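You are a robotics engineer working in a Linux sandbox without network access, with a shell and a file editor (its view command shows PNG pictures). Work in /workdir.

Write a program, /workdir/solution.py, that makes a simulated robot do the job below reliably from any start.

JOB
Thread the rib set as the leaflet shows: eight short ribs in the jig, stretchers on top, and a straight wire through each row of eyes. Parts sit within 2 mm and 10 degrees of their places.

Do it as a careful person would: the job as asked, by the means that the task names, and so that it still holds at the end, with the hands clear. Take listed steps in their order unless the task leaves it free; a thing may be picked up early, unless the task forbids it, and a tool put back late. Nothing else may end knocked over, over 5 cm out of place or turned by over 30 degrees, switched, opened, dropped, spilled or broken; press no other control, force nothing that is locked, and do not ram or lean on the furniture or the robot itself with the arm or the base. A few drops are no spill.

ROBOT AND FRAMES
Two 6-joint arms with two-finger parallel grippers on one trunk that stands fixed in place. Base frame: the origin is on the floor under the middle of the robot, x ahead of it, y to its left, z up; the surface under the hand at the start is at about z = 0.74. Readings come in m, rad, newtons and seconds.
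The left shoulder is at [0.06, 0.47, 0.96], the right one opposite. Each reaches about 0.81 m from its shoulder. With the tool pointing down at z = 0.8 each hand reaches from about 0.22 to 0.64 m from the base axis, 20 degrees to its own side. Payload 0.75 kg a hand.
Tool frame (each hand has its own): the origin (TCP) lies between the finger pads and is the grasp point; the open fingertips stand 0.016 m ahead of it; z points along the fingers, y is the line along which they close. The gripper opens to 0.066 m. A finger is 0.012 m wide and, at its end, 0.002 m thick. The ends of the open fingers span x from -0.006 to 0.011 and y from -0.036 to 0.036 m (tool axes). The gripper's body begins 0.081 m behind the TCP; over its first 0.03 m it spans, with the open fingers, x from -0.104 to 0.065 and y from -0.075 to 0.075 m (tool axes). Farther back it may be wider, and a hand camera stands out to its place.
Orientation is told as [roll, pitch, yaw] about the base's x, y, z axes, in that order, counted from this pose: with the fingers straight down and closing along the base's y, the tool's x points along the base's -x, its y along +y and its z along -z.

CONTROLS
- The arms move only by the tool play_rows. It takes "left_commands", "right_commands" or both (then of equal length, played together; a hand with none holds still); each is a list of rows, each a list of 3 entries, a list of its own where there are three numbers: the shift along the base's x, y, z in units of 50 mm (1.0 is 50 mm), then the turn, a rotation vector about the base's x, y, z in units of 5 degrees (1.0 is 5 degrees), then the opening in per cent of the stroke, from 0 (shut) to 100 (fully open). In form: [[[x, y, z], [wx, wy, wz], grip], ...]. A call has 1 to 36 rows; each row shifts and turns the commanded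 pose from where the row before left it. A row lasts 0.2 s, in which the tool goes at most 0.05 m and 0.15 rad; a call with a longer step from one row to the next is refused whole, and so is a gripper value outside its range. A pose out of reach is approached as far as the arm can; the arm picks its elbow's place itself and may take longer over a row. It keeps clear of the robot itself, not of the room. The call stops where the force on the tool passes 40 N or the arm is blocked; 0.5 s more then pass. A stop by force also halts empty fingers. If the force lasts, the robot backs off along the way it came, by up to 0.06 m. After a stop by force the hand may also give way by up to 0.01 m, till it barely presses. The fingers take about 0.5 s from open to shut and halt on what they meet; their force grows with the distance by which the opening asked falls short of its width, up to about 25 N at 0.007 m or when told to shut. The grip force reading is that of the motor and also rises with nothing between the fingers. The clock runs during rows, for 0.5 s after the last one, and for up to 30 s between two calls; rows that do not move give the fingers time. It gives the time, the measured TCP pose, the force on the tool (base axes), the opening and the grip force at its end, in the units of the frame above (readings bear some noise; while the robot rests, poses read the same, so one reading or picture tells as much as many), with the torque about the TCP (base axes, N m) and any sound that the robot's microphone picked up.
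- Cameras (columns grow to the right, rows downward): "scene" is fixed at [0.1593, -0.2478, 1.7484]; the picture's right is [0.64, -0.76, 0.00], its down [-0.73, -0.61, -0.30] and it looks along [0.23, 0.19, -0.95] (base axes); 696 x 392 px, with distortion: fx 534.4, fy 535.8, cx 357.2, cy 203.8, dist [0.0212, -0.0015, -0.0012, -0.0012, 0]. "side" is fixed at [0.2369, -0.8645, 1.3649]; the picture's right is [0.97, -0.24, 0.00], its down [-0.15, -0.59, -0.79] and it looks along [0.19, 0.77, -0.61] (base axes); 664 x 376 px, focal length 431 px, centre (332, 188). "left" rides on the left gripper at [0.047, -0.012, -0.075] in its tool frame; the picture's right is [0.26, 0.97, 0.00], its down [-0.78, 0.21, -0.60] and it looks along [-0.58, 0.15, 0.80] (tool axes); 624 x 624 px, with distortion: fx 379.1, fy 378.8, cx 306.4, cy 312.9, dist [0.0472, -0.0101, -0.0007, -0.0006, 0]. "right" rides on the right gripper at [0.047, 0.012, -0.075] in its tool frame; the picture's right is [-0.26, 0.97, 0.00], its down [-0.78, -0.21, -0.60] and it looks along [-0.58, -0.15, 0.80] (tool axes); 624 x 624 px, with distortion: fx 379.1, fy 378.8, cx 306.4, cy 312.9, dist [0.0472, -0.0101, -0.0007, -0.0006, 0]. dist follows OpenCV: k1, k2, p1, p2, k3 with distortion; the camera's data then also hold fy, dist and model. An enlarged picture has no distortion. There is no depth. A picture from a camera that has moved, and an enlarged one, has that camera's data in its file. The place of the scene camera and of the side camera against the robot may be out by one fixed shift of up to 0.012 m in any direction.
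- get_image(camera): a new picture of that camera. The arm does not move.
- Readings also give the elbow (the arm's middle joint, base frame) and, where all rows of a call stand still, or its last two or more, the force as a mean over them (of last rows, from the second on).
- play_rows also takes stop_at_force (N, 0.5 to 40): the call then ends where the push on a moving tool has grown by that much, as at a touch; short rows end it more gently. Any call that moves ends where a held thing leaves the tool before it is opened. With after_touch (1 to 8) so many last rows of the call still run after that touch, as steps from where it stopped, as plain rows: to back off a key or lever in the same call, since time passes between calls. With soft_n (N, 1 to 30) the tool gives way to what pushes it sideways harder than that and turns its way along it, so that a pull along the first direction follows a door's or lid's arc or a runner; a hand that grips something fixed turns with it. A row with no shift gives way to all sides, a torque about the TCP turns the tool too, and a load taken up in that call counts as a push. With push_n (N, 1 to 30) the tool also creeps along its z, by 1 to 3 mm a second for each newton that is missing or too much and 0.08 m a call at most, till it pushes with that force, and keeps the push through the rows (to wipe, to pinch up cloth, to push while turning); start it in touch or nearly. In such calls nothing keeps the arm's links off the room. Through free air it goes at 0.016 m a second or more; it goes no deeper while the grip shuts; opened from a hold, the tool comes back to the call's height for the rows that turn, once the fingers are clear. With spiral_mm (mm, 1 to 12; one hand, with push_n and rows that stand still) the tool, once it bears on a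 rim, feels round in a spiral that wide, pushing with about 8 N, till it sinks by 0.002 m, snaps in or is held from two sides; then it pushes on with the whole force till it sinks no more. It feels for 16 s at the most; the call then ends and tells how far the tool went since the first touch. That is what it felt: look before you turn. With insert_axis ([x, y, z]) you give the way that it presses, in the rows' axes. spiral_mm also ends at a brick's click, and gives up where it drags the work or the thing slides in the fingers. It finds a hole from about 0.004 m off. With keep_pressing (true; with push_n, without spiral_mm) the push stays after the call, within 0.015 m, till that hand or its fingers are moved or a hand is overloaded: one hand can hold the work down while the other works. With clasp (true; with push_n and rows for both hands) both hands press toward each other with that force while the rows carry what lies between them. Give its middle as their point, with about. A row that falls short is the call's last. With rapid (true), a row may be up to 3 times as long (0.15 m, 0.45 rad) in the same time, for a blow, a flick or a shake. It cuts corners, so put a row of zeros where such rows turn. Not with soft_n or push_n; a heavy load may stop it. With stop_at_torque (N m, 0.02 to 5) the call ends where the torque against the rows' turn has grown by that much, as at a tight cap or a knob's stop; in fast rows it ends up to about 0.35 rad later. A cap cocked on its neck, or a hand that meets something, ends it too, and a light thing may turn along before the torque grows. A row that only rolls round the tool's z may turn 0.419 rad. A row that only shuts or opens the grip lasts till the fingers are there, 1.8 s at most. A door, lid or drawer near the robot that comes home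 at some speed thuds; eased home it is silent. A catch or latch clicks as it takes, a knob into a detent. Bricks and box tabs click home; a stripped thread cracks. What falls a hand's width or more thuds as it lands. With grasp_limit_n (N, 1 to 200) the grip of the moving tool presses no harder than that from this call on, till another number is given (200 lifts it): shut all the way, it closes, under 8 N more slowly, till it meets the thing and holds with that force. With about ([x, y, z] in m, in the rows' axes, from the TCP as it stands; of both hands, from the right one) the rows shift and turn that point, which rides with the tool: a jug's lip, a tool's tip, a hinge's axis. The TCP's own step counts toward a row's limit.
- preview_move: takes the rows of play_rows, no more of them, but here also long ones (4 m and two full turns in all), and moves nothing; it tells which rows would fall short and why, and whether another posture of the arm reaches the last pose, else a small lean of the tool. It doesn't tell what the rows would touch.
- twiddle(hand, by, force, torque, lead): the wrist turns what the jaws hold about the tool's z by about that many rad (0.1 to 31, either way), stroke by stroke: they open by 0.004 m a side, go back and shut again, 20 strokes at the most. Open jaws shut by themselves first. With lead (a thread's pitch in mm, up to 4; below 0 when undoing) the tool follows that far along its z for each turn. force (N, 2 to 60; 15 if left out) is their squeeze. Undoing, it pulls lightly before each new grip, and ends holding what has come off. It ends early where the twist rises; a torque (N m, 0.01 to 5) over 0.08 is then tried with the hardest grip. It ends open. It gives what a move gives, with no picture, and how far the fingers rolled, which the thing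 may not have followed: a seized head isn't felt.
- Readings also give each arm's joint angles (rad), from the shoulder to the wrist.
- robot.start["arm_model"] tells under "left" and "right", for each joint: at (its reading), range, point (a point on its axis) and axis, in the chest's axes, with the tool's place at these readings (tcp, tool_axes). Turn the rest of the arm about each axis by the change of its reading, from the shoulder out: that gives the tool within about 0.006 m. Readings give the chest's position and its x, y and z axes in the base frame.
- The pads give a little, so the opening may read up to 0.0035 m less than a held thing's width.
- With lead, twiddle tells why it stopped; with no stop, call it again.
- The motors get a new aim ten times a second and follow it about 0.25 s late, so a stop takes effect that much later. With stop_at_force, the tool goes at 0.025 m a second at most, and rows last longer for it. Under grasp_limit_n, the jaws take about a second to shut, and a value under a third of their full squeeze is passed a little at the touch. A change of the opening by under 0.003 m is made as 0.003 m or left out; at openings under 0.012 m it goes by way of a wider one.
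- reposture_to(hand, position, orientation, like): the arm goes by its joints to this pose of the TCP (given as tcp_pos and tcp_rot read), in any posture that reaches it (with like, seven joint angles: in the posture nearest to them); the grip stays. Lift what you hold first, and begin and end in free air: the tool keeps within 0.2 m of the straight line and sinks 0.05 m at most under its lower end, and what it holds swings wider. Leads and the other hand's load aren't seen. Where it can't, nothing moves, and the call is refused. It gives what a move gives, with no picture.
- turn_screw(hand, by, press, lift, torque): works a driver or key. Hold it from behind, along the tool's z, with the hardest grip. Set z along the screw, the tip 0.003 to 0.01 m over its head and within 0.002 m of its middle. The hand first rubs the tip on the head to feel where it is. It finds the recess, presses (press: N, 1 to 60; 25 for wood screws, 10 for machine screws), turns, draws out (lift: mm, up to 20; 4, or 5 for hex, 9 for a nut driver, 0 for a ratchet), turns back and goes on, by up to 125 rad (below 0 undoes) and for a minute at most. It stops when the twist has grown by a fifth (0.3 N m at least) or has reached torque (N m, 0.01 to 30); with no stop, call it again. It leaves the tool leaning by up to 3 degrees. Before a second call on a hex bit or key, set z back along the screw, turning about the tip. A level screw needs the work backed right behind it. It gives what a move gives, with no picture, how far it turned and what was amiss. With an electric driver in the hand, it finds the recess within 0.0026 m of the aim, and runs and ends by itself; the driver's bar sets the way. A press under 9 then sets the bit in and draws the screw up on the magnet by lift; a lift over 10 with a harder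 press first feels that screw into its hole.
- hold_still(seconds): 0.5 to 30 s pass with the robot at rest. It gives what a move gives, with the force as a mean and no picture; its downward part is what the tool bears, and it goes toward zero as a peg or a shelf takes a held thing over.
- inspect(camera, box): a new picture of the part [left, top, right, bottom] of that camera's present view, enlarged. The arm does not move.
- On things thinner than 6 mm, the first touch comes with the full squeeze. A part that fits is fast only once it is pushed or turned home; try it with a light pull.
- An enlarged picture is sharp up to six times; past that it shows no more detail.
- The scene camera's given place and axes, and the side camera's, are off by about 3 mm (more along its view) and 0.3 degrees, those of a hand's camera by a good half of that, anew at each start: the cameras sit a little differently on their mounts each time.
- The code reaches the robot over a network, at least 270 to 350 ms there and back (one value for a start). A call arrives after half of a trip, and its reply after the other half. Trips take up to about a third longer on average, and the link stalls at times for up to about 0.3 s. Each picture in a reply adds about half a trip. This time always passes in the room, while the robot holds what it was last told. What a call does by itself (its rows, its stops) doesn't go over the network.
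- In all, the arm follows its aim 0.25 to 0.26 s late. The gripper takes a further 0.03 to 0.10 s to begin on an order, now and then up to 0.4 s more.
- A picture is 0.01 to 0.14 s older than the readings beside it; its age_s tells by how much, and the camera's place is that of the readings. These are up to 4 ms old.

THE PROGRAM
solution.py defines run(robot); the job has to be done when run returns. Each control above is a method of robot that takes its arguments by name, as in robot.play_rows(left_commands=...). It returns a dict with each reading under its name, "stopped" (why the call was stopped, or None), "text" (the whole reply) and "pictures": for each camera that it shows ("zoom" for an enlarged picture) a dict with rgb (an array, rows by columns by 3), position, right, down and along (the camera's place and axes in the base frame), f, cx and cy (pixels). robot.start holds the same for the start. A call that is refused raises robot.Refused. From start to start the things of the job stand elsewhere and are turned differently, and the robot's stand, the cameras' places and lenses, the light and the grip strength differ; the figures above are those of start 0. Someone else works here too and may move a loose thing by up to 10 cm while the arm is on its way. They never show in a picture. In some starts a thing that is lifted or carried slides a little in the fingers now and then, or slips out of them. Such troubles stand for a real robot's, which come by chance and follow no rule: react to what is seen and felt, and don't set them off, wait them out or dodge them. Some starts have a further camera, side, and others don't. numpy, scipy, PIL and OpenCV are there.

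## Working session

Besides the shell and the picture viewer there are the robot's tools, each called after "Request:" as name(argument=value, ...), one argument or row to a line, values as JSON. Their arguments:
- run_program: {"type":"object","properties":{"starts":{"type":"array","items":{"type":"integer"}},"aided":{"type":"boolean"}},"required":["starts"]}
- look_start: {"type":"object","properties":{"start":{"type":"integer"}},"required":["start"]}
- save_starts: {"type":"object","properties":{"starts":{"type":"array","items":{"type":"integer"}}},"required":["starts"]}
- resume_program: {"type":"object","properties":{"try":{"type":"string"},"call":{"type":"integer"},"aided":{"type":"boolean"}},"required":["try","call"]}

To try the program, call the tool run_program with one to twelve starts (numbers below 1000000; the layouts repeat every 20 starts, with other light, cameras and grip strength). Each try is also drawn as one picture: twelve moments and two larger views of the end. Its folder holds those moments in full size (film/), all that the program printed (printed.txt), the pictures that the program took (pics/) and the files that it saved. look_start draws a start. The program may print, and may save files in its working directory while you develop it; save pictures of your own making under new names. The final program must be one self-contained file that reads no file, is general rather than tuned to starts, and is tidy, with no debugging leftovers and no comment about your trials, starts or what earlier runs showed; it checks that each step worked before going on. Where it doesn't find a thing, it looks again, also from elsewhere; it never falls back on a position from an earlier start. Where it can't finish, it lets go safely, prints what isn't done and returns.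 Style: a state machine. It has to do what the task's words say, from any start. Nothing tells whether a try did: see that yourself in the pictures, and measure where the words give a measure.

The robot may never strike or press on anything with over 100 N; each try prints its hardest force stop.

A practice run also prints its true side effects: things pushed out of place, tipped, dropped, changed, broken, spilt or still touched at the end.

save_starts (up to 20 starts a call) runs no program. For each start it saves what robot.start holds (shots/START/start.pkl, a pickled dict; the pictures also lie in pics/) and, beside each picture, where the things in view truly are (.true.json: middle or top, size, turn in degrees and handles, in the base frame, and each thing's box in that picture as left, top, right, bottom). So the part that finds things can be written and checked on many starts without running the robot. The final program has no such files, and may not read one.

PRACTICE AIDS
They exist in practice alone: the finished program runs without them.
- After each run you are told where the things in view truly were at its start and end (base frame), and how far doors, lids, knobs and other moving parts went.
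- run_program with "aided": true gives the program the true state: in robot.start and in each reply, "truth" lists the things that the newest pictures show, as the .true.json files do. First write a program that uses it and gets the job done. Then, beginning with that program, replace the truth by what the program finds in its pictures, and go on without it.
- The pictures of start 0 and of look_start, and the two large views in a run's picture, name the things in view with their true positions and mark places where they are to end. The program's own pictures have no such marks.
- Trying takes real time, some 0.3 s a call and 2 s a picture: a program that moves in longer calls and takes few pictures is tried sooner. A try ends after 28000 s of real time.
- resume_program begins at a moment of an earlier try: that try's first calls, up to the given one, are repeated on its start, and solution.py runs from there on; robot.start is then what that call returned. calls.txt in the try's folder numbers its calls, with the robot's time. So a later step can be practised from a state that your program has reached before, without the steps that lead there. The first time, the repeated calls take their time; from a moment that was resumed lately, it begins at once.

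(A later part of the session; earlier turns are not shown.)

```bash
cd /workdir; cat src/p3_arm.py src/p4_parts.py
```

```text
# ----------------------------------------------------------------------------------------------------------- arms

DOWN = pose(np.diag([-1.0, 1, -1]))         # the tool at roll, pitch and yaw zero
UPPER_ARM, FOREARM, HAND = np.array([59.55, 0, 300]), 300.0, 199.75
JOINT_LOW, JOINT_HIGH = np.array([-2.9, -1.7, 0.5, -2.9, 0.2, -2.95]), np.array([2.9, 1.19, 2.9, 2.9, 2.1, 2.95])
STROKE = 66.0
FINGERTIPS = [(0, y, FINGER_END) for y in (-36, 36)]
GRIPPER_BODY = [(x, y, -81) for x in (-104, 65) for y in (-75, 75)]
ATTITUDES = [turn("z", yaw) @ turn("x", roll) @ turn("y", lean) @ DOWN
             for yaw in range(0, 360, 30) for roll in (-20, 0, 20) for lean in (0, 15, 30, 45)]
PLATFORM_EDGE, PLATFORM_TOP = 186.0, 833.0  # the robot's own, between the shoulders


def line(start, goal):
    step = rotvec(start[:3, :3].T @ goal[:3, :3])
    return [pose(start[:3, :3] @ Rotation.from_rotvec(step * s).as_matrix(), (1 - s) * start[:3, 3] + s * goal[:3, 3])
            for s in np.linspace(0, 1, 9)]


class Trouble(Exception):
    """A step did not go as planned."""


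class Servo:
    """A Kalman filter for how far the joints rest from their aims: sag, a local bias, friction and an unknown start."""

    SAG, BIAS, START, FRICTION, LOADED = slice(0, 5), slice(5, 11), slice(11, 17), slice(17, 23), 23
    BIAS_SPREAD = np.array([0.8, 1.6, 1.2, 0.9, 1.3, 0.8]) / 1000
    NOISE = np.array([0.7, 1.2, 1.6, 1.3, 1.8, 1.6]) / 1000

    def __init__(self):
        self.state = np.r_[15, 7, 12, 5, 7, np.zeros(12), 4.5, 13, 7, 2.2, 2.3, 4.7, 9] / 1000
        self.cov = np.diag(np.r_[[0.005] * 5, self.BIAS_SPREAD, np.zeros(6), 0.3 * self.state[17:]] ** 2)

    def terms(self, joints, ways, tool, jacobian):
        """The joints' distance from their aims per unit of the state, after they have moved in these ways."""
        terms = np.zeros((6, len(self.state)))
        reach = np.array([np.cos(joints[0]), np.sin(joints[0]), 0]) @ tool[:3, 2]
        terms[1, 0] = np.sin(joints[1] + 0.196)
        terms[1, 1] = terms[2, 2] = np.sin(joints[1] + joints[2])
        terms[2, 3], terms[3:5, 4] = reach, -jacobian[2, 3:5] / HAND
        terms[:, self.BIAS], terms[:, self.FRICTION] = np.eye(6), -np.diag(ways)
        terms[1, self.LOADED] = -ways[1] * (terms[1, :2] @ (0.88, 0.41) - 1)
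        terms[:, self.START] = np.linalg.solve(jacobian, block_diag(np.eye(3), tool[:3, :3]))
        return terms

    def restart(self, tool, jacobian, doubt):
        slack = block_diag(np.eye(3), tool[:3, :3].T) @ jacobian * self.state[self.FRICTION] * doubt
        self.state[self.START], self.cov[self.START], self.cov[:, self.START] = 0, 0, 0
        self.cov[self.START, self.START] = slack @ slack.T + spread(1.5 * doubt, 0.003 * doubt)

    def travel(self, distance):
        kept = np.exp(-distance / 0.4)
        self.state[self.BIAS] *= kept
        self.cov[self.BIAS] *= kept
        self.cov[:, self.BIAS] *= kept
        self.cov[self.BIAS, self.BIAS] += np.diag(self.BIAS_SPREAD ** 2 * (1 - kept ** 2))

    def learn(self, terms, lag, moved):
        for row, value, noise in zip(terms[moved], lag[moved], self.NOISE[moved]):
            miss, gain = value - row @ self.state, self.cov @ row
            variance = max(row @ gain + noise ** 2, miss ** 2 / 9)
            self.state += gain * miss / variance
            self.cov -= np.outer(gain, gain) / variance


class Arm:
    """One arm with its camera.  Its poses are those of its own readings."""

    def __init__(self, robot, name):
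        self.robot, self.name, self.side = robot, name, 1 if name == "left" else -1
        self.shoulder = np.array([60.0, 470 * self.side, 960])
        axes = [[0.256 * self.side, -0.776, -0.577], [0.967, 0.206 * self.side, 0.152 * self.side], [0, -0.597, 0.802]]
        self.mount = pose(Rotation.from_matrix(axes).as_matrix(), (47.2, -12.5 * self.side, -74.9))
        self.servo, self.load, self.mate, self.squeeze, self.calibrated = Servo(), None, None, Rib.squeeze, False
        self.read(robot.start)
        self.opening = self.width
        self.rebase(1)

    def read(self, reply):
        rot = Rotation.from_euler("xyz", reply[self.name + "_tcp_rot"]).as_matrix()
        self.tool = pose(rot, 1000 * np.array(reply[self.name + "_tcp_pos"])) @ DOWN
        self.joints = self.solve(self.tool)
        self.width = 1000 * reply[self.name + "_gripper_width"]

    def chain(self, q):
        """The tool's pose and its Jacobian at these joint angles."""
        rot, at, axes, points = np.eye(3), self.shoulder, [], []
        for axis, angle, link in zip((2, 1, 1, 2, 1, 2), q, (0, UPPER_ARM, (0, 0, FOREARM), 0, 0, (0, 0, HAND))):
            axes.append(rot[:, axis])
            points.append(at)
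            rot = rot @ spin(axis, angle)
            at = at + rot @ (np.zeros(3) + link)
        return pose(rot, at), np.r_[np.cross(axes, at - np.array(points)).T, np.array(axes).T]

    def solve(self, tool):
        """The joint angles for a pose, with the elbow up; out of reach, the elbow's angle falls below its limit."""
        wrist = tool[:3, 3] - HAND * tool[:3, 2] - self.shoulder
        upper, crank = np.linalg.norm(UPPER_ARM), np.arctan2(UPPER_ARM[0], UPPER_ARM[2])
        cosine = (wrist @ wrist - upper ** 2 - FOREARM ** 2) / (2 * upper * FOREARM)
        bend = np.arccos(np.clip(cosine, -1, 1)) - max(cosine - 1, 0)
        waist = np.arctan2(wrist[1], wrist[0])
        lift = np.arctan2(np.hypot(*wrist[:2]), wrist[2]) - crank
        lift -= np.arctan2(FOREARM * np.sin(bend), upper + FOREARM * np.cos(bend))
        rest = (spin(2, waist) @ spin(1, lift + bend + crank)).T @ tool[:3, :3]
        return np.array([waist, lift, bend + crank, np.arctan2(rest[1, 2], rest[0, 2]),
                         np.arccos(np.clip(rest[2, 2], -1, 1)), np.arctan2(rest[2, 1], -rest[2, 0])])

    def room(self, *tools):
        """How far the joints stay from their limits at these poses, in rad."""
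        return min(np.minimum(q - JOINT_LOW, (JOINT_HIGH - q) * (1, 3, 1, 1, 1, 1)).min() for q in map(self.solve, tools))

    def terms(self, joints, ways):
        return self.servo.terms(joints, ways, *self.chain(joints))

    def aim_for(self, joints, ways):
        return self.chain(joints - self.terms(joints, ways) @ self.servo.state)[0]

    def rebase(self, doubt):
        """Starts afresh from the reading, where the commanded pose is not known."""
        self.ways = np.zeros(6)
        self.servo.restart(*self.chain(self.joints), doubt)
        self.aim = self.aim_for(self.joints, self.ways)

    def headroom(self, tool):
        """How far the hand and its load pass above the things on the table and above the robot's platform."""
        points = apply(tool, FINGERTIPS + GRIPPER_BODY + (list(self.load.ends()) if self.load else []))
        return (points[:, 2] - np.where(points[:, 0] < PLATFORM_EDGE + 30, PLATFORM_TOP + 25, TABLE + 55)).min()

    def arc(self, goal):
        """Poses along a line in joint space, raised where too low; by way of an upright hand if that leaves more room."""
        start, end, arcs = self.joints, self.solve(goal), []
        upright = [np.array([q[0], 0.15, 1.6, 0, 1.39, np.clip(q[3] + q[5], -2.8, 2.8)]) for q in (start, end)]
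        for stops in ([start, end], [start, *upright, end]):
            tools = [self.chain(q)[0] for a, b in zip(stops, stops[1:]) for q in np.linspace(a, b, 25)]
            lifts = np.maximum([-self.headroom(tool) for tool in tools], 0)
            lifts = gaussian_filter1d(maximum_filter1d(lifts, 7), 1.5, mode="nearest")
            arcs.append([shift(z=lift) @ tool for lift, tool in zip(lifts, tools)])
            if self.room(*arcs[-1]) > -0.05:
                break
        return max(arcs, key=lambda arc: self.room(*arc))

    def timed(self, tools, pace):
        """Joint angles, row by row, along these poses, with a gentle start and end."""
        path = np.array([self.solve(tool) for tool in tools])
        if np.abs(np.diff(path, axis=0)).max() > 1 or path[:, 2].min() < 0.35:
            raise Trouble(f"the {self.name} arm has no way to its goal")
        steps = [to_twist(inverse(a) @ b).reshape(2, 3) for a, b in zip(tools, tools[1:])]
        along = np.r_[0, np.cumsum((np.linalg.norm(steps, axis=2) / (pace, 0.11)).max(1) + 1e-6)]
        ramp = min(3.0, np.sqrt(along[-1]) + 1)
        speed = np.minimum(1, (np.arange(int(np.ceil(along[-1] + ramp))) + 0.5) / ramp)
        parts = np.r_[0, np.cumsum(speed * speed[::-1])]
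        return np.array([np.interp(parts * along[-1] / parts[-1], along, angles) for angles in path.T]).T

    def rows_along(self, tools, pace):
        """Command rows along the poses, each aim led ahead of its joint by what sag and friction will take."""
        rows, path = [], self.timed(tools, pace)
        steps = np.diff(path, axis=0)
        trend = steps * (np.abs(steps).sum() / np.maximum(np.abs(steps).sum(1, keepdims=True), 1e-9))
        for joints, self.ways in zip(path[1:], np.sign(trend) * (np.abs(trend) > Servo.NOISE)):
            aim = self.aim_for(joints, self.ways)
            move, twist = aim[:3, 3] - self.aim[:3, 3], rotvec(aim[:3, :3] @ self.aim[:3, :3].T)
            count = int(max(np.linalg.norm(move) / 49, np.linalg.norm(twist) / 0.148)) + 1
            rows += [[(move / count / 50).tolist(), (np.degrees(twist) / count / 5).tolist(), self.percent()]] * count
            self.aim = aim
        return rows

    def percent(self):
        return float(np.clip(100 * self.opening / STROKE, 0, 100))

    def play(self, rows):
        for first in range(0, len(rows), 36):
            reply = self.robot.play_rows(grasp_limit_n=self.squeeze, **{self.name + "_commands": rows[first:first + 36]})
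            self.read(reply)
            self.mate.read(reply)
            if self.load and self.width < self.load.least_width:
                self.load, fault = None, "its load has slipped out"
            else:
                fault = reply["stopped"] or ("out of reach" in reply["text"] and "out of reach")
            if fault:
                self.rebase(2)
                raise Trouble(f"the {self.name} arm has stopped: {fault}")

    def drive(self, rows, free):
        """Plays the rows.  Only a move in free air teaches the servo model."""
        before = self.joints
        self.play(rows)
        self.servo.travel(np.linalg.norm(self.joints - before))
        if free:
            self.servo.learn(self.terms(self.joints, self.ways), self.joints - self.solve(self.aim), self.ways != 0)

    def move(self, *goals, pace=36.0, free=True):
        """Goes straight through the goals at `pace` mm a row."""
        legs = [line(start, goal) for start, goal in zip((self.tool, *goals), goals)]
        self.drive([row for leg in legs for row in self.rows_along(leg, pace)], free)

    def travel(self, goal, opening=None):
        """Rises clear of the table's things, sets the opening, crosses to above the goal and comes down on it."""
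        arc = self.arc(goal)
        self.timed(arc, 36)
        rows = self.rows_along(line(self.tool, arc[0]), 30) if arc[0][2, 3] > self.tool[2, 3] + 2 else []
        self.opening = self.opening if opening is None else opening
        if arc[-1][2, 3] > goal[2, 3] + 5:
            rows += self.rows_along(arc, 36) + self.rows_along(line(arc[-1], goal), 24)
        else:
            rows += self.rows_along(arc[:-1] + [goal], 36)
        self.drive(rows, True)

    def miss(self, goal):
        error = to_twist(inverse(goal) @ self.tool)
        return np.linalg.norm(error[:3]), np.linalg.norm(error[3:])

    def settle(self, goal, mm=1.3, rad=0.007):
        for _ in range(4):
            if np.all(np.less(self.miss(goal), (mm, rad))):
                break
            self.move(goal, pace=8)

    def grip(self, opening):
        self.opening = opening
        self.play([[[0, 0, 0], [0, 0, 0], self.percent()]])

    def let_go(self):
        self.load = None
        self.grip(14)
        self.move(shift(z=15) @ self.tool, pace=10)

    def view(self, picture=None):
        picture = picture or self.robot.get_image(camera=self.name)["pictures"][self.name]
        camera = inverse(self.mount)
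        view = View(picture, self.tool @ self.mount, [(hand_mask(round(self.width * 2) / 2), camera)])
        view.arm, view.joints = self, self.joints
        return view

    def sees(self, tool, points):
        """Which of the points lie well within the camera's view, and between or above the open fingers."""
        points = apply(inverse(tool @ self.mount), points)
        rays = points @ self.mount[:3, :3].T
        aside = self.mount[1, 3] + rays[:, 1] / np.maximum(rays[:, 2], 1e-3) * (FINGER_END - self.mount[2, 3])
        free = (np.abs(aside) < (0 if self.load else 29)) | (rays[:, 0] > -0.3 * rays[:, 2])
        return free & (np.abs(points[:, :2]).max(1) < 0.74 * points[:, 2])

    def calibrate(self, view):
        """Finds where the camera really sits, from the open fingers in its picture."""
        view.hidden, camera = [], inverse(self.mount)
        fit = Fit(Shape(finger_solids(self.width, FINGER) + knuckle_solids(self.width)), [(view, camera)], np.eye(4),
                  carry(self.mount, spread((1.2, 1.2, 2.5), 0.003)))
        self.calibrated = fit.share > 0.7
        if self.calibrated:
            self.mount = inverse(camera @ fit.pose)
        return self.calibrated


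# ------------------------------------------------------------------------------------------------------- the atlas

class Thing:
    """The jig or a holder.  `rest` is its rough pose, and `stay` counts the places at which it has been found."""

    def __init__(self, name, shape, tint, half_size, cover=None):
        self.name, self.shape, self.tint, self.half_size = name, shape, tint, half_size
        self.bare = Shape([(corners, stuff) for corners, _, stuff in shape.solids if stuff != MASK])
        self.cover = cover or self.bare
        self.rest, self.stay, self.wander = None, 0, 0.0

    def place_by(self, colours):
        """Takes a new rough pose from a colour map, and tells whether that shows one."""
        score, rest = colours.find(self.tint, *self.half_size)
        if score > 0.45:
            self.rest, self.stay, self.wander = rest, self.stay + 1, 100.0
        return score > 0.45

    def disturb(self, mm):
        """Allows for its having slid about this far."""
        self.wander += mm ** 2


class Sighting:
    """A thing as an arm sees it in one posture, and how the arm's unknown errors would shift it."""

    FIXED = np.r_[[0.015] * 3, [0.025] * 3, [1.0] * 3, [0.005] * 3, [1.5] * 3, [0.004] * 3]
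    SMOOTH = np.r_[0.001, 0.002, 0.002, 0.003, 0.003, 0.003, [0.3] * 3, [0.001] * 3]
    SCALE = np.array([0.7, 0.4, 0.4, 0.7, 0.6, 1.2])
    SLIDE, SEAT, TABLE_HEIGHT = spread((1, 1, 0), (0, 0, 0.004)), spread(0.3, 0.001), spread((0, 0, 3), 0)

    def __init__(self, thing, arm, joints):
        tool, jacobian = arm.chain(joints)
        back = inverse(thing.rest)
        moving = np.c_[adjoint(back @ shift(*tool[:3, 3])) @ jacobian, adjoint(back @ tool)]
        self.fixed = np.c_[moving, adjoint(back @ shift(*arm.shoulder))] * self.FIXED
        self.smooth, self.posture = moving * self.SMOOTH, joints / self.SCALE
        self.arm, self.thing, self.stay, self.wander = arm, thing, thing.stay, thing.wander

    def shared(self, other):
        cov = self.TABLE_HEIGHT.copy()
        if other.arm is self.arm:
            alike = np.exp(-0.5 * np.sum((self.posture - other.posture) ** 2))
            cov += self.fixed @ other.fixed.T + alike * self.smooth @ other.smooth.T
        if other.thing is self.thing and other.stay == self.stay:
            cov += self.SEAT + self.SLIDE * min(self.wander, other.wander)
        return cov


class Atlas:
    """A Gaussian process over all sightings: it tells where a thing stands by an arm's readings, in any posture."""

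    SURE = 6.0          # the doubt up to which a hand may go close

    def __init__(self):
        self.sightings, self.cov, self.values = [], np.zeros((0, 0)), np.zeros(0)

    def links(self, sighting):
        return np.hstack([np.zeros((6, 0))] + [sighting.shared(other) for other in self.sightings])

    def expect(self, thing, arm, joints):
        """The thing's pose by this arm's readings, and its covariance in the thing's own frame."""
        sighting = Sighting(thing, arm, joints)
        links, cov = self.links(sighting), sighting.shared(sighting)
        gain = cho_solve(self.factor, links.T).T if self.sightings else links
        return thing.rest @ from_twist(gain @ self.values), cov - gain @ links.T

    def add(self, thing, arm, joints, place, cov):
        sighting = Sighting(thing, arm, joints)
        links = self.links(sighting)
        self.cov = np.block([[self.cov, links.T], [links, sighting.shared(sighting) + cov]])
        self.values = np.r_[self.values, to_twist(inverse(thing.rest) @ place)]
        self.factor = cho_factor(self.cov)
        self.sightings.append(sighting)

    def goal(self, thing, arm, relative):
        """The reading at which the arm's tool truly has this pose in the thing's frame."""
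        joints = arm.solve(thing.rest @ relative)
        for _ in range(2):
            goal = self.expect(thing, arm, joints)[0] @ relative
            joints = arm.solve(goal)
        return goal

    def hand(self, thing, arm):
        """The tool's true pose in the thing's frame."""
        return inverse(self.expect(thing, arm, arm.joints)[0]) @ arm.tool

    def doubt(self, thing, arm, joints):
        """About how many mm the thing may stand from where this arm expects it."""
        return np.sqrt(np.trace(self.expect(thing, arm, joints)[1][:3, :3]))

    def sight(self, thing, view):
        """Fits the thing in a hand's view and learns from that.  Gives the thing's pose to the camera, or None."""
        place, cov = self.expect(thing, view.arm, view.joints)
        frame, near_hand = inverse(view.place) @ place, inverse(place) @ view.arm.chain(view.joints)[0]
        unsure, fits = self.doubt(thing, view.arm, view.joints) > self.SURE, []
        for slide in (0, 4, 8, 12) if unsure else (0, 4):
            doubt = 1.5 * cov + carry(near_hand, spread(0.4, 0.002)) + Sighting.SLIDE * slide ** 2
            fits.append(Fit(thing.shape, [(view, frame)], np.eye(4), doubt, seed=slide))
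            if fits[-1].share > 0.65 + 0.1 * unsure and fits[-1].weakest > 0.45:
                break
        fit = max(fits, key=lambda fit: fit.share)
        moved = np.linalg.norm((fit.pose @ near_hand - near_hand)[:3, 3])
        least = (80, 0.62, 0.35) if unsure else (40, 0.55, 0.3 if moved > 4 else 0)
        if np.any(np.less((fit.count, fit.share, fit.weakest), least)):
            return None
        noise = np.linalg.inv(fit.info + np.linalg.inv(spread(50, 0.2))) + carry(near_hand, spread(0.12, 0.0008))
        step = to_twist(fit.pose)
        if step @ np.linalg.solve(cov + noise, step) > 30:
            thing.disturb(np.hypot(moved, step[5] / 0.004))
        self.add(thing, view.arm, view.joints, place @ fit.pose, noise)
        return frame @ fit.pose


# -------------------------------------------------------------------------------------------------------- the parts

class Part:
    """A rib or a wire.  It lies at `place` in the frame of `thing`, or a hand holds it at `in_tool`."""

    def __init__(self, thing, place):
        self.thing, self.place, self.in_tool, self.mishaps = thing, place, None, 0
        self.doubt = spread((1, 0.5, 0.5), (0.015, 0.003, 0.003))

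    @classmethod
    def grip(cls, x, lean, roll=0):
        """The tool's pose on a part, with the camera toward the part's -x and the wrist leaning that way."""
        return shift(x) @ turn("x", roll) @ turn("y", -lean) @ DOWN @ shift(-PAD_MIDDLE, 0, cls.depth - FINGER_END)

    def ends(self):
        return apply(self.in_tool, [(-self.half_length, 0, 0), (self.half_length, 0, 0)])

    def pads(self):
        """The middle of the pads' hold, in the tool's frame."""
        return shift(PAD_MIDDLE, 0, FINGER_END - self.depth)

    def pinched(self, in_tool):
        """Where the closing fingers bring a part that lies between them."""
        foot = (inverse(in_tool) @ self.pads())[0, 3]
        along, at = in_tool[:3, 0] * (1, 0, 1), apply(in_tool, (foot, 0, 0)) * (1, 0, 1)
        along /= np.linalg.norm(along)
        up = in_tool[:3, 2] * (1, float(foot > 0), 1)
        side = np.cross(up, along) / np.linalg.norm(np.cross(up, along))
        return pose(np.c_[along, side, np.cross(along, side)], at - foot * along)

    def fit(self, view, frame):
        """Corrects the place, except along the part, from a view that shows its thing at `frame`.  Gives the share seen."""
        fit = Fit(self.shape, [(view, frame)], self.place, self.doubt, [(self.thing.bare, np.eye(4))], self.marks)
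        self.place = fit.pose
        return fit.share if fit.count > 15 else 0.0

    def fit_along(self, view, frame):
        """Corrects the place along the part, and tells whether the view shows enough for that."""
        offset = self.offset(view, frame @ self.place, [(self.thing.cover, frame)])
        self.place = self.place @ shift(offset or 0)
        return offset is not None


class Rib(Part):
    name, shape, mask, marks = "rib", RIB, RIB_MASK, Edges
    half_length, depth, least_width, squeeze = -RIB_TIP, 6.0, 0.6, 200

    @classmethod
    def laying_grip(cls, lean):
        """Takes rod and stretcher together, which keeps the rib upright and its near end in the camera's view."""
        return cls.grip(-70 + 0.25 * lean, lean)

    @staticmethod
    def offset(view, place, others):
        by_eye = fitting(view, place, STRETCHER_EYE, STRETCHER_HEIGHT, 6.4, others)
        return fitting(view, place, 0, 0, 11.5, others) if by_eye is None else by_eye

    def seated(self, slot):
        stations = np.array([(-100, 0, 0), (120, 0, 0)])
        misses = apply(inverse(jig_seat(slot)) @ self.place, stations) - stations
        return bool(np.all(np.abs(misses) < (3.5, 1.2, 2.0)))


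class Wire(Part):
    """A wire goes in with its -x end ahead."""

    name, shape, mask, marks = "wire", None, WIRE_MASK, Ridges
    half_length, depth, least_width, squeeze = WIRE_END, 4.0, -1.0, 3
    HOLD = 18.0         # behind the middle, so that the wire's weight is over the comb when the fingers let go

    @staticmethod
    def offset(view, place, others):
        for way in (1, -1):
            past = wire_end(view, place, way, others)
            if past is not None:
                return way * past
        return None

    @staticmethod
    def pusher(lean, side=1, depth=7.0):
        """The pose at which the outer face of a shut finger stands upright against the wire's +x end."""
        face = FINGER_THICKNESS + depth * np.tan(np.radians(FINGER_SLOPE))
        return (shift(WIRE_END) @ turn("x", lean) @ turn("y", FINGER_SLOPE) @ turn("z", 90 * side) @ DOWN
                @ shift(-PAD_MIDDLE, -face * side, depth - FINGER_END))


def jig_seat(slot):
    return shift(0, JIG_SLOTS[slot], JIG_SEAT)


def wire_seat(row):
    x, top = COMBS[row]
    return shift(x, 0, top - GROOVE_DEPTH + WIRE_RADIUS) @ turn("z", -90)


def feeding(row, hold, roll, depth, rise, press, dip=0.0):
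    """The pose of a wire that is held at `hold`, with its tip `depth` into a comb and the hold `rise` over the groove.

    The tip is aimed `press` under the groove's floor, and `dip` more between the pads, where the wire can pivot.
    """
    length = WIRE_END + hold
    return (wire_seat(row) @ shift(length + COMB_END - depth, 0, rise) @ pose(spin(1, -(rise + press) / length))
            @ turn("x", roll) @ pose(spin(1, -dip / length)) @ shift(-hold))
```

```bash
cd /workdir; cat src/p5_bench.py; cat src/harness.py
```

```text
# -------------------------------------------------------------------------------------------------------- the bench

class Bench:
    """The two arms and the things on the table, with the ways to move, look and grasp that the job needs."""

    def __init__(self, robot):
        self.robot, self.atlas = robot, Atlas()
        self.left, self.right = self.arms = Arm(robot, "left"), Arm(robot, "right")
        self.left.mate, self.right.mate = self.right, self.left
        self.jig = Thing("jig", jig_shape(), "metal", (160, 105), COMB_MASK)
        self.rack = Thing("rib holder", rack_shape(), "wood", (150, 102.5))
        self.wire_rack = Thing("wire holder", wire_rack_shape(), "wood", (115, 37.5))

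    def free_arms(self):
        return [arm for arm in self.arms if not arm.load]

    def park(self, *arms):
        for arm in arms:
            spot = shift(290, 470 * arm.side, 960) @ DOWN
            if arm.miss(spot)[0] > 30:
                arm.travel(spot)

    def visit(self, arm, thing, relative, opening=None):
        """Sends the other arm aside and this one to a pose that is given in a thing's frame."""
        self.make_sure(arm, thing, relative)
        self.park(arm.mate)
        arm.travel(self.atlas.goal(thing, arm, relative), opening)

    def ease(self, arm, thing, *poses):
        """How comfortably an arm holds these poses in a thing's frame; below zero it can't."""
        clearance = min(apply(relative, GRIPPER_BODY)[:, 2].min() for relative in poses) - 25
        return min(arm.room(*[thing.rest @ relative for relative in poses]), clearance / 100, 0.4)

    def ease_of_taking(self, arm, part, grip):
        above = self.ease(arm, part.thing, part.place @ grip @ shift(z=-55))
        return min(self.ease(arm, part.thing, part.place @ grip), above + 0.1)

    # ----------------------------------------------------------------------------------------------------- looking

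    def vantage(self, arms, thing, spots, targets):
        """An arm and an easy pose that put its camera at one of the spots, the earlier the better, to see the targets."""
        options = []
        for arm, (rank, spot), attitude in itertools.product(arms, enumerate(spots), ATTITUDES):
            relative = shift(*spot) @ attitude @ shift(*-arm.mount[:3, 3])
            ease = self.ease(arm, thing, relative)
            if ease > 0.03 and (not arm.load or arm.headroom(thing.rest @ relative) > 0):
                way = np.abs(arm.solve(thing.rest @ relative) - arm.joints).max()
                options.append((min(ease, 0.25) - 0.01 * rank - 0.03 * way, arm, relative))
        if not options:
            raise Trouble(f"no hand can look at that part of the {thing.name}")
        return max(options, key=lambda option: option[0] + 2 * option[1].sees(option[2], targets).mean())[1:]

    def look_from(self, arm, thing, relative):
        arm.travel(self.atlas.goal(thing, arm, relative), None if arm.load else STROKE)
        return arm.view()

    def guesses(self, thing):
        """Yields once for the thing's last known place, then for each place that a search of the table suggests."""
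        if thing.rest is not None:
            yield
        self.park(*self.arms)
        fixed = [name for name in self.robot.start["pictures"] if name not in ("left", "right")]
        views = [View(self.robot.get_image(camera=name)["pictures"][name]) for name in fixed]
        arms = sorted(self.free_arms(), key=lambda arm: arm.side, reverse=thing is self.rack)
        for (x, y, z), arm in itertools.product(((330, 150, 1030), (430, 330, 1030)), arms):
            self.park(arm.mate)
            arm.travel(shift(x, y * arm.side, z) @ DOWN, STROKE)
            views.append(arm.view())
            if thing.place_by(ColourMap(views)):
                yield

    def overview(self, thing, arms):
        """A slanting view of all that lies in a thing, and the thing's pose to the camera."""
        length, width = thing.half_size
        targets = list(itertools.product(np.linspace(-0.8, 0.8, 5) * length, np.linspace(-0.8, 0.8, 5) * width, [20]))
        spots = [(x, side * (width + 75), 225) for x in (0, -60) for side in (1, -1)]
        for _ in self.guesses(thing):
            with contextlib.suppress(Trouble):
                arm, relative = self.vantage(arms, thing, spots, targets)
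                self.park(arm.mate)
                view = self.look_from(arm, thing, relative)
                return view, self.locate(thing, view)
        raise Trouble(f"the {thing.name} is not to be found")

    def make_sure(self, arm, thing, relative):
        """Lets an arm look at a thing from afar, if it knows too little to go to this pose."""
        if self.atlas.doubt(thing, arm, arm.solve(thing.rest @ relative)) > Atlas.SURE:
            self.overview(thing, [arm])

    def locate(self, thing, view):
        frame = self.atlas.sight(thing, view)
        if frame is None:
            raise Trouble(f"the {thing.name} is not where it was")
        return frame

    def expected(self, thing, view):
        return inverse(view.place) @ self.atlas.expect(thing, view.arm, view.joints)[0]

    def ribs_in(self, thing, seats, arms):
        """The rib at each of these seats, or None.  The slant of the view shows stretchers and raised ends."""
        (view, frame), found = self.overview(thing, arms), []
        for seat in seats:
            ribs = [Rib(thing, seat @ turn("z", way)) for way in (0, 180)]
            for rib in ribs:
                rib.doubt = spread((1, 0.2, 2.5), (0.03, 0.02, 0.001)) if thing is self.jig else rib.doubt
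            share, rib = max(((rib.fit(view, frame), rib) for rib in ribs), key=lambda pair: pair[0])
            rib.fit_along(view, frame)
            found.append(rib if share > 0.55 else None)
        return found

    # ---------------------------------------------------------------------------------------------------- grasping

    def aim_at(self, part, view, frame):
        if part.fit(view, frame) < 0.45:
            raise Trouble(f"the {part.name} is not where it was")
        if isinstance(part, Rib):
            part.fit_along(view, frame)

    def take(self, arm, part, grip):
        self.visit(arm, part.thing, part.place @ grip @ shift(z=-55), STROKE)
        view = arm.view()
        self.aim_at(part, view, self.locate(part.thing, view))
        self.close_on(arm, part, grip)
        part.thing.disturb(1)

    def close_on(self, arm, part, grip):
        arm.grip(15)
        goal = self.atlas.goal(part.thing, arm, part.place @ grip)
        arm.move(goal @ shift(z=-14), goal, pace=14)
        arm.settle(goal, 2, 0.012)
        view = arm.view()
        self.atlas.sight(part.thing, view)
        self.aim_at(part, view, self.expected(part.thing, view))
        arm.settle(self.atlas.goal(part.thing, arm, part.place @ grip), 1.5, 0.012)
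        arm.squeeze = part.squeeze
        arm.grip(0)
        if arm.width < part.least_width:
            raise Trouble(f"the fingers missed the {part.name}")
        arm.load, part.in_tool = part, part.pinched(inverse(self.atlas.hand(part.thing, arm)) @ part.place)

    def inspect_load(self, arm):
        """Checks how the held part sits in the fingers, and gives that view with the part masked."""
        part, view, camera = arm.load, arm.view(), inverse(arm.mount)
        for slide in (1, 4):
            doubt = carry(inverse(part.in_tool) @ part.pads(), spread((1, 0.3, slide), (0.003, 0.01 * slide, 0.003)))
            doubt[3, 3] += (0.03 * slide) ** 2
            fit = Fit(part.shape, [(view, camera)], part.in_tool, doubt, kind=part.marks)
            if fit.share > 0.4:
                break
        else:
            raise Trouble(f"the {part.name} does not show between the fingers")
        part.in_tool = fit.pose
        if isinstance(part, Rib):
            part.in_tool = fit.pose @ shift(part.offset(view, camera @ fit.pose, []) or 0)
        view.hidden.append((part.mask, camera @ part.in_tool))
        return view

    def holding(self, arm, place):
        """The reading at which the arm holds its load at this place in the jig's frame."""
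        return self.atlas.goal(self.jig, arm, place @ inverse(arm.load.in_tool))

    def put_back(self, arm):
        """Lays the load down gently where it was taken from."""
        part = arm.load
        above, down = (shift(z=z) @ part.place @ inverse(part.in_tool) for z in (22, 0))
        self.park(arm.mate)
        self.atlas.sight(part.thing, self.look_from(arm, part.thing, above))
        arm.move(self.atlas.goal(part.thing, arm, down), pace=3, free=False)
        arm.let_go()


# ===================================================================== DEVELOPMENT HARNESS (not in the final program)
import pickle as _pk, time as _tm, sys as _sys, traceback as _tb
np.set_printoptions(precision=2, suppress=True, linewidth=200)
class _H:
    calls=[]; n=0; t=0; t0=0; f=None; overlays=True
def _log(*a):
    if _H.f is None: _H.f=open('log.txt','w')
    print('%4d %6.1f'%(_H.n,_H.t),*a,file=_H.f,flush=True)
def _tw(x): return '['+' '.join('%.2f'%v for v in x[:3])+' |'+' '.join('%.1f'%(v*1e3) for v in x[3:])+']'
class _Spy:
    def __init__(s,robot): s._r=robot; s.start=robot.start; s.Refused=robot.Refused
    def __getattr__(s,name):
        fn=getattr(s._r,name)
        def call(**k):
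            _H.n+=1
            r=fn(**k); _H.t=r.get('time',_H.t)
            _H.calls.append((name,k,{a:(b if a!='pictures' else {c:{x:y for x,y in p.items() if x!='rgb'} for c,p in b.items()}) for a,b in r.items()}))
            _truth(r)
            if name=='play_rows':
                h='left' if 'left_commands' in k else 'right'; rows=k[h+'_commands']
                snd=[l for l in r['text'].split('\n') if any(w in l.lower() for w in('sound','heard','thud','click'))]
                _log('  rows',h[0],len(rows),'w %.1f'%(r[h+'_gripper_width']*1e3),'ff',r[h+'_finger_force'],'F',r[h+'_contact_force'],r['stopped'] or '',*snd)
            return r
        return call
def _wrap(cls,name,after):
    orig=getattr(cls,name)
    def f(self,*a,**k):
        r=orig(self,*a,**k); after(self,r,*a,**k); return r
    f.__name__=name; setattr(cls,name,f)
def _tag(self,r,*a,**k): self.n=_H.n; self.fits=[]
_wrap(View,'__init__',_tag)
def _overlay(view):
    im=np.clip(255*(view.rgb/255.)**.7,0,255).astype(np.uint8)
    for j,f in enumerate(view.fits):
        n=0
        for part,frame in f.found:
            w=f.weights[n:n+len(part)];n+=len(part)
            if part.view is view:
                for (u,v),ww in zip(view.project(apply(frame@f.pose,part.points)),w): cv2.circle(im,(int(u*16),int(v*16)),14,((0,255,0) if f.shape and len(f.shape.solids)>8 else (0,200,255)) if ww>.3 else (255,0,0),-1,cv2.LINE_AA,4)
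    cv2.imwrite('o%04d_%s.jpg'%(view.n,view.arm.name[0] if view.arm else 's'),im[:,:,::-1],[cv2.IMWRITE_JPEG_QUALITY,88])
def _fit(self,r,shape,sights,guess,cov,others=(),kind=None,seed=0):
    names={id(v):k for k,v in globals().items() if isinstance(v,Shape)}
    x=to_twist(inverse(guess)@self.pose)
    _log('  fit',names.get(id(shape),len(shape.solids) if shape else 'wire'),'n',self.count,'share %.2f weak %.2f'%(self.share,self.weakest),_tw(x),'sd',_tw(np.sqrt(np.diag(self.cov))) if self.count else '')
    if self.count and _H.overlays:
        for v,_ in sights: v.fits.append(self); _overlay(v)
_wrap(Fit,'__init__',_fit)
_wrap(Arm,'move',lambda s,r,*g,**k:_log('  move',s.name[0],'at',np.round(s.tool[:3,3]),'miss',_tw(to_twist(inverse(g[-1])@s.tool)),'q',s.joints))
_wrap(Arm,'travel',lambda s,r,g,*a,**k:_log('  travel',s.name[0],'at',np.round(s.tool[:3,3]),'miss',_tw(to_twist(inverse(g)@s.tool)),'q',s.joints))
def _we(*a):
    r=_wire_end(*a); _log('  wire_end',a[2],r); return r
_wire_end=wire_end; wire_end=_we
_wrap(Atlas,'sight',lambda s,r,t,v,*a,**k:_log('  sight',t.name,'ok' if r is not None else 'FAILED'))
def _ft(*a):
    r=_fitting(*a)
    if r is not None: _log('  fitting',a[2],'%.1f'%r)
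    return r
_fitting=fitting; fitting=_ft
def _pts(p): return [(-115,0,0),(135,0,0)] if p.name=='rib' else [(-110,0,0),(110,0,0)]
def _load(s,r,arm):
    p=arm.load; h=s.atlas.hand(s.jig,arm)@p.in_tool
    _log('  load in jig', apply(h,_pts(p)).ravel(),'roll %.1f'%np.degrees(h[2,1]))
_wrap(Bench,'inspect_load',_load)
_wrap(Part,'fit',lambda p,r,*a,**k:_log('  part',p.name,apply(p.place,_pts(p)).ravel(),'roll %.1f'%np.degrees(p.place[2,1])))
_wrap(Rib,'seated',lambda p,r,k:_log('  SEATED',k,r,(apply(inverse(jig_seat(k))@p.place,[(-100,0,0),(120,0,0)])-[(-100,0,0),(120,0,0)]).ravel()))
_wrap(Bench,'make_sure',lambda s,r,a,t,rel:_log('  doubt',a.name[0],t.name,'%.1f'%s.atlas.doubt(t,a,a.solve(t.rest@rel))))
_wrap(Thing,'place_by',lambda t,r,c:_log('  PLACE',t.name,r,None if t.rest is None else (t.rest[:2,3],heading(t.rest))))
_wrap(Job,'watch_wire',lambda s,r,arm:_log('  WATCH',arm.name[0],r,apply(inverse(wire_seat(s.row))@s.part.place,[(-110,0,0),(110,0,0)]).ravel()))
_wrap(Part,'fit_along',lambda w,r,*a:_log('  ALONG',r,apply(w.place,(0,0,0))))
_T={}
def _truth(r):
    for k,x in enumerate(r.get('truth') or []):
        c=np.array(x.get('centre',x.get('top',[0,0,0])))*1e3; L=_T.setdefault(x['name'],[])
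        if not any(np.abs(c-o).max()<1.5 for o in L):
            L.append(c); _log('    TRUTH',x['name'],c,x.get('yaw'),np.round(np.array(x.get('size',[0]))*1e3))
def _state(name):
    orig=getattr(Job,name)
    def f(self):
        _log('STATE',name,'slot',self.slot,[(a.name[0],round(float(g[0,3])),round(float(np.degrees(np.arcsin(g[0,2]))))) for a,g in (self.route or [])],'real %.0f'%(_tm.time()-_H.t0)); return orig(self)
    f.__name__=name; setattr(Job,name,f)
import inspect as _in
for _n,_f in list(vars(Job).items()):
    if _in.isfunction(_f) and list(_in.signature(_f).parameters)==['self'] and _n not in('run','overhang','carry_on'): _state(_n)
_print=print
def print(*a,**k):
    _print(*a,**k)
    if 'file' not in k: _log('PRINT',*a)
def _main(robot): Job(robot).run()
def run(robot):
    _H.t0=_tm.time(); _H.calls=[]; _H.n=0; _H.f=None; _T.clear(); _truth(robot.start)
    try: _main(_Spy(robot))
    except Exception:
        _log(_tb.format_exc()); _print(_tb.format_exc()[-900:])
    _pk.dump(({k:v for k,v in robot.start.items() if k!='pictures'},_H.calls),open('calls.pkl','wb'))
    _print('calls',_H.n,'time',_H.t,'real %.0f'%(_tm.time()-_H.t0))
```

```bash
cd /workdir; cat src/p6_job.py
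```

```text
# ---------------------------------------------------------------------------------------------------------- the job

class Job(Bench):
    """The state machine.  Each state is a method that does one step, checks it and returns the next state."""

    MOST_SETBACKS = 10

    def __init__(self, robot):
        super().__init__(robot)
        self.ribs, self.filled, self.threaded, self.setbacks = [], [False] * 8, [False] * 2, 0
        self.part = self.slot = self.route = self.row = self.roll = None

    def run(self):
        state = self.calibrate
        while state:
            try:
                state = state()
            except (Trouble, self.robot.Refused) as trouble:
                print(f"Setback: {trouble}.")
                self.setbacks += 1
                state = self.recover if self.setbacks <= self.MOST_SETBACKS else self.finish

    def calibrate(self):
        """Finds how the hand cameras sit, and roughly where the things stand."""
        pictures = self.robot.start["pictures"]
        views = [View(picture) for name, picture in pictures.items() if name not in ("left", "right")]
        for arm in self.arms:
            picture = pictures[arm.name]
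            if arm.calibrate(arm.view(picture)):
                views.append(arm.view(picture))
        colours = ColourMap(views)
        for thing in (self.jig, self.rack, self.wire_rack):
            thing.place_by(colours)
        return self.survey

    def survey(self):
        """Looks where the ribs lie."""
        for arm, yaw in itertools.product(self.arms, (0, 50, -50)):
            if not arm.calibrated:
                self.park(arm.mate)
                arm.travel(shift(400, 250 * arm.side, 950) @ turn("z", yaw) @ DOWN, STROKE)
                arm.calibrate(arm.view())
        if not all(arm.calibrated for arm in self.arms):
            raise Trouble("a hand camera does not show the fingers")
        if self.row is not None:
            self.overview(self.jig, [self.right])
            return self.check_wire if self.part.thing is self.jig and not self.threaded[self.row] else self.choose
        in_rack = self.ribs_in(self.rack, [shift(0, y, RACK_SEAT) for y in RACK_SLOTS], [self.left])
        in_jig = self.ribs_in(self.jig, map(jig_seat, range(8)), [self.left])
        self.filled = [rib is not None and rib.seated(slot) for slot, rib in enumerate(in_jig)]
        self.ribs = [rib for rib, done in zip(in_jig + in_rack, self.filled + [False] * 8) if rib and not done]
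        if len(self.ribs) < self.filled.count(False):
            raise Trouble("a rib is missing")
        return self.choose

    def recover(self):
        """Takes empty hands clear, looks afresh, and goes on from where the job stands."""
        for arm in self.free_arms():
            if arm.tool[2, 3] < TABLE + 140:
                arm.grip(max(arm.opening, 14))
                arm.move(arm.tool @ shift(z=-40), pace=14)
        for arm in self.arms:
            if arm.load:
                arm.load.mishaps += 1
                if arm.load.mishaps < 3:
                    self.overview(self.jig, [arm.mate])
                    return self.carry_on()
                self.put_back(arm)
        return self.survey

    def finish(self):
        """Leaves both hands empty and clear, and tells what is not done."""
        for arm in sorted(self.arms, key=lambda arm: arm.load is not None):
            with contextlib.suppress(Trouble, self.robot.Refused):
                if arm.load:
                    self.put_back(arm)
                self.park(arm)
        for slot in np.flatnonzero(np.logical_not(self.filled)):
            print(f"Not done: the rib for slot {slot + 1} from the left.")
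        for row in np.flatnonzero(np.logical_not(self.threaded)):
            print(f"Not done: the wire through the {('top', 'stretcher')[row]} eyes.")

    def carry_on(self):
        """The state that takes a held part onward."""
        if isinstance(self.part, Wire):
            return self.feed_wire
        return self.pass_rib if len(self.route) > 1 else self.lay_rib

    # -------------------------------------------------------------------------------------------------------- ribs

    def routes(self, rib, slot):
        """The ways to bring a rib to a slot, each as its cost and the arms with their grips in turn."""
        for arm, lean in itertools.product(self.arms, range(-20, 36, 5)):
            grip = Rib.laying_grip(lean)
            least = min(self.ease(arm, self.jig, jig_seat(slot) @ grip), self.ease_of_taking(arm, rib, grip))
            if least > 0.1:
                yield abs(lean - 5) / 400 - least, [(arm, grip)]
        for taker in self.arms:
            giver, grip = taker.mate, Rib.laying_grip(25)
            laying = self.ease(taker, self.jig, jig_seat(slot) @ grip)
            for x, lean in itertools.product((70, 50), (0, -15, 10)):
                first = Rib.grip(x, lean)
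                least = min(self.ease_of_taking(giver, rib, first), laying)
                if least > 0.1:
                    yield 1 - least + (70 - x + lean) / 400, [(giver, first), (taker, grip)]

    def choose(self):
        """Shares the ribs out among the empty slots and takes up the leftmost; a rib that is in the way goes first."""
        slots = [slot for slot in range(8) if not self.filled[slot]]
        if not slots:
            return self.finish if all(self.threaded) else self.take_wire
        astray = [rib for rib in self.ribs if rib.thing is self.jig]
        ribs, slots = (astray, slots[:1]) if astray else (self.ribs, slots)
        best = [[min(self.routes(rib, slot), key=lambda route: route[0], default=(100, None)) for rib in ribs]
                for slot in slots]
        chosen = linear_sum_assignment([[cost for cost, _ in row] for row in best])[1][0]
        self.slot, self.part, self.route = slots[0], ribs[chosen], best[0][chosen][1]
        if self.route is None:
            raise Trouble("no arm can bring a rib to the next slot")
        return self.take_rib

    def take_rib(self):
        (arm, grip), (layer, laying) = self.route[0], self.route[-1]
        self.make_sure(layer, self.jig, jig_seat(self.slot) @ laying)
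        self.take(arm, self.part, grip)
        self.ribs.remove(self.part)
        arm.move(shift(z=14) @ arm.tool, pace=8)
        return self.carry_on()

    def pass_rib(self):
        """Hands the rib over above the table, for a slot or a turn that one arm alone can't reach."""
        (giver, _), (taker, grip) = self.route
        meeting = shift(380, 0, TABLE + 95) @ turn("z", 90 * giver.side)
        self.park(taker)
        giver.travel(self.atlas.goal(self.jig, giver, inverse(self.jig.rest) @ meeting @ inverse(self.part.in_tool)))
        rib = Rib(self.jig, self.atlas.hand(self.jig, giver) @ self.part.in_tool)
        rib.doubt = spread(2.5, (0.04, 0.015, 0.015))
        view = self.look_from(taker, self.jig, rib.place @ grip @ shift(z=-50))
        view.hidden.append((RIB_MASK, self.expected(self.jig, view) @ rib.place))
        self.atlas.sight(self.jig, view)
        view.hidden.pop()
        self.aim_at(rib, view, self.expected(self.jig, view))
        rib.doubt = spread(1, (0.04, 0.006, 0.006))
        self.close_on(taker, rib, grip)
        self.part, self.route, rib.place, giver.load = rib, self.route[1:], jig_seat(self.slot), None
        giver.grip(20)
        giver.move(giver.tool @ shift(z=-40))
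        return self.lay_rib

    def lay_rib(self):
        """Lowers the rib into its slot, and lets go once the picture shows it down."""
        arm, rib, seat = self.route[0][0], self.part, jig_seat(self.slot)
        self.visit(arm, self.jig, shift(z=22) @ seat @ inverse(rib.in_tool))
        self.locate(self.jig, self.inspect_load(arm))
        for _ in range(3):
            arm.move(self.holding(arm, shift(z=13) @ seat), pace=8)
            arm.settle(self.holding(arm, shift(z=13) @ seat))
            arm.move(self.holding(arm, shift(z=-0.3) @ seat), pace=3, free=False)
            self.jig.disturb(0.3)
            self.locate(self.jig, self.inspect_load(arm))
            if arm.miss(self.holding(arm, seat))[0] < 5:
                break
        arm.let_go()
        return self.check_rib

    def check_rib(self):
        rib, = self.ribs_in(self.jig, [jig_seat(self.slot)], [self.route[0][0]])
        self.filled[self.slot] = rib is not None and rib.seated(self.slot)
        if not self.filled[self.slot]:
            raise Trouble("the rib is not seated")
        return self.choose

    # ------------------------------------------------------------------------------------------------------- wires

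    def plan_wire(self, wires, hold):
        """Picks the wire, the grip on it and the roll for feeding that the right arm finds easiest."""
        arm, options = self.right, []
        for lean, roll in itertools.product(range(-25, 11, 5), range(-35, 36, 5)):
            ends = [feeding(self.row, hold, roll, depth, 3, 1, dip) @ Wire.grip(hold, lean)
                    for depth, dip in ((0, 0), (100 + hold, 8))]
            ease = self.ease(arm, self.jig, *ends)
            for wire, first in itertools.product(wires, (0, -15, 15)):
                grip = Wire.grip(hold, lean, first)
                least = min(ease, self.ease_of_taking(arm, wire, grip))
                options.append((least - (abs(lean + 15) + abs(first) + abs(roll)) / 500, wire, grip, roll - first))
        _, self.part, grip, self.roll = max(options, key=lambda option: option[0])
        return grip

    def take_wire(self):
        self.row, arm, wires = self.threaded.index(False), self.right, []
        self.make_sure(arm, self.jig, wire_seat(self.row) @ Wire.grip(WIRE_END, 0))
        view, frame = self.overview(self.wire_rack, [arm])
        for y in WIRE_SLOTS:
            wire = Wire(self.wire_rack, shift(0, y, WIRE_SEAT))
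            if wire.fit(view, frame) > 0.45:
                wire.fit_along(view, frame)
                wires += [wire, Wire(self.wire_rack, wire.place @ turn("z", 180))]
        if not wires:
            raise Trouble("a wire is missing")
        grip = self.plan_wire(wires, Wire.HOLD)
        self.take(arm, self.part, grip)
        arm.move(shift(z=14) @ arm.tool, pace=8)
        return self.feed_wire

    def feed_wire(self):
        """Lowers the tip into the groove and slides it along the floor till the wire's middle is over the comb."""
        arm, wire = self.right, self.part
        hold = (inverse(wire.in_tool) @ wire.pads())[0, 3]
        place = functools.partial(feeding, self.row, hold, self.roll)
        last = WIRE_END + hold - 11
        self.visit(arm, self.jig, place(last - 5, 24, -24) @ inverse(wire.in_tool))
        self.locate(self.jig, self.inspect_load(arm))
        arm.move(self.holding(arm, place(9, 24, -24)), self.holding(arm, place(9, 11, -9)), pace=20)
        self.inspect_load(arm)
        arm.settle(self.holding(arm, place(9, 11, -9)))
        for depth in (9, 16, *np.arange(30, last - 5, 22), last):
            goal = self.holding(arm, place(depth, 3, 1, 1 + depth / 18))
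            arm.move(goal, pace=4)
            if arm.miss(goal)[0] > 5:
                arm.move(self.holding(arm, place(-10, 3, 1)), pace=6)
                raise Trouble("the wire catches")
        self.jig.disturb(0.5)
        self.part = Wire(self.jig, place(last, 0, 0))
        arm.let_go()
        return self.check_wire

    def overhang(self):
        """How far the wire lies to the right of its place."""
        return (inverse(wire_seat(self.row)) @ self.part.place)[0, 3]

    def watch_wire(self, arm):
        """Fits the wire's end on an arm's side of the comb in two views, and tells whether it lies in the groove."""
        wire, sights = self.part, []
        (x, top), end = COMBS[self.row], WIRE_END + max(-arm.side * self.overhang(), 0)
        targets = [(x, arm.side * y, top - 5) for y in np.linspace(30, end + 20, 8)]
        for tilts in ((-28,), (12, 4, -4)):
            spots = [(x + np.sign(x) * 150 * np.tan(np.radians(tilt)), arm.side * (end / 2 + back), top + 150)
                     for tilt in tilts for back in (25, 70)]
            view = self.look_from(arm, self.jig, self.vantage([arm], self.jig, spots, targets)[1])
            sights.append((view, self.locate(self.jig, view)))
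        doubt = carry(shift(-arm.side * COMB_END - self.overhang()), spread((1, 1, 2), (0.01, 0.03, 0.01)))
        fit = Fit(None, sights, wire.place, doubt, [(COMB_MASK, np.eye(4))], Ridges)
        wire.place = fit.pose
        if fit.count < 10 or fit.share < 0.45 or not any(wire.fit_along(*sight) for sight in sights[::-1]):
            raise Trouble("the wire is not where it was")
        stations = -arm.side * np.array([COMB_END + arm.side * self.overhang(), WIRE_END])
        return np.abs(apply(inverse(wire_seat(self.row)) @ wire.place, np.outer(stations, (1, 0, 0)))[:, 1:]).max() < 2.1

    def check_wire(self):
        arm = self.right if self.overhang() > 5 else self.left
        self.park(arm.mate)
        if not self.watch_wire(arm):
            raise Trouble("the wire has left its groove")
        self.threaded[self.row] = abs(self.overhang()) < 1.3
        return self.choose if self.threaded[self.row] else self.push_wire

    def push_wire(self):
        """Pushes the wire to its place with the back of a finger, while the other hand watches it come out."""
        wire, seat = self.part, wire_seat(self.row)
        arm = self.right if self.overhang() > 0 else self.left
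        way, out = -arm.side, abs(self.overhang())
        line_up = seat @ turn("z", 90 - 90 * way)
        pusher = max((Wire.pusher(lean, side) for lean in (0, -10, 10, -20, 20, -30, 30) for side in (1, -1)),
                     key=lambda pusher: self.ease(arm, self.jig, line_up @ pusher, line_up @ shift(out + 12) @ pusher))

        def behind(mm, rise):
            return self.atlas.goal(self.jig, arm, line_up @ shift(mm, 0, rise) @ pusher)

        self.visit(arm, self.jig, line_up @ shift(out + 12, 0, 20) @ pusher, 0)
        arm.move(behind(out + 12, -1), behind(out + 4, -1), pace=8)
        stops = np.linspace(out, 4, int(out // 30) + 2)[1:] if out > 5 else [out]
        for at in stops:
            arm.move(behind(at, 1 - 2 * at / max(out, 5)), pace=6)
            wire.place = seat @ shift(way * at)
            if arm.miss(behind(at, 0))[0] > 6:
                raise Trouble("the wire catches")
        if not self.watch_wire(arm.mate):
            raise Trouble("the wire has left its groove")
        for _ in range(5):
            if way * self.overhang() < 0.8:
                break
            at -= way * self.overhang() - 0.2
            arm.move(behind(at, 1), pace=2)
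            view = arm.mate.view()
            if not wire.fit_along(view, self.locate(self.jig, view)):
                raise Trouble("the wire's end is not to be seen")
        arm.move(behind(at + 10, 3), pace=8)
        return self.check_wire


def run(robot):
    Job(robot).run()
```

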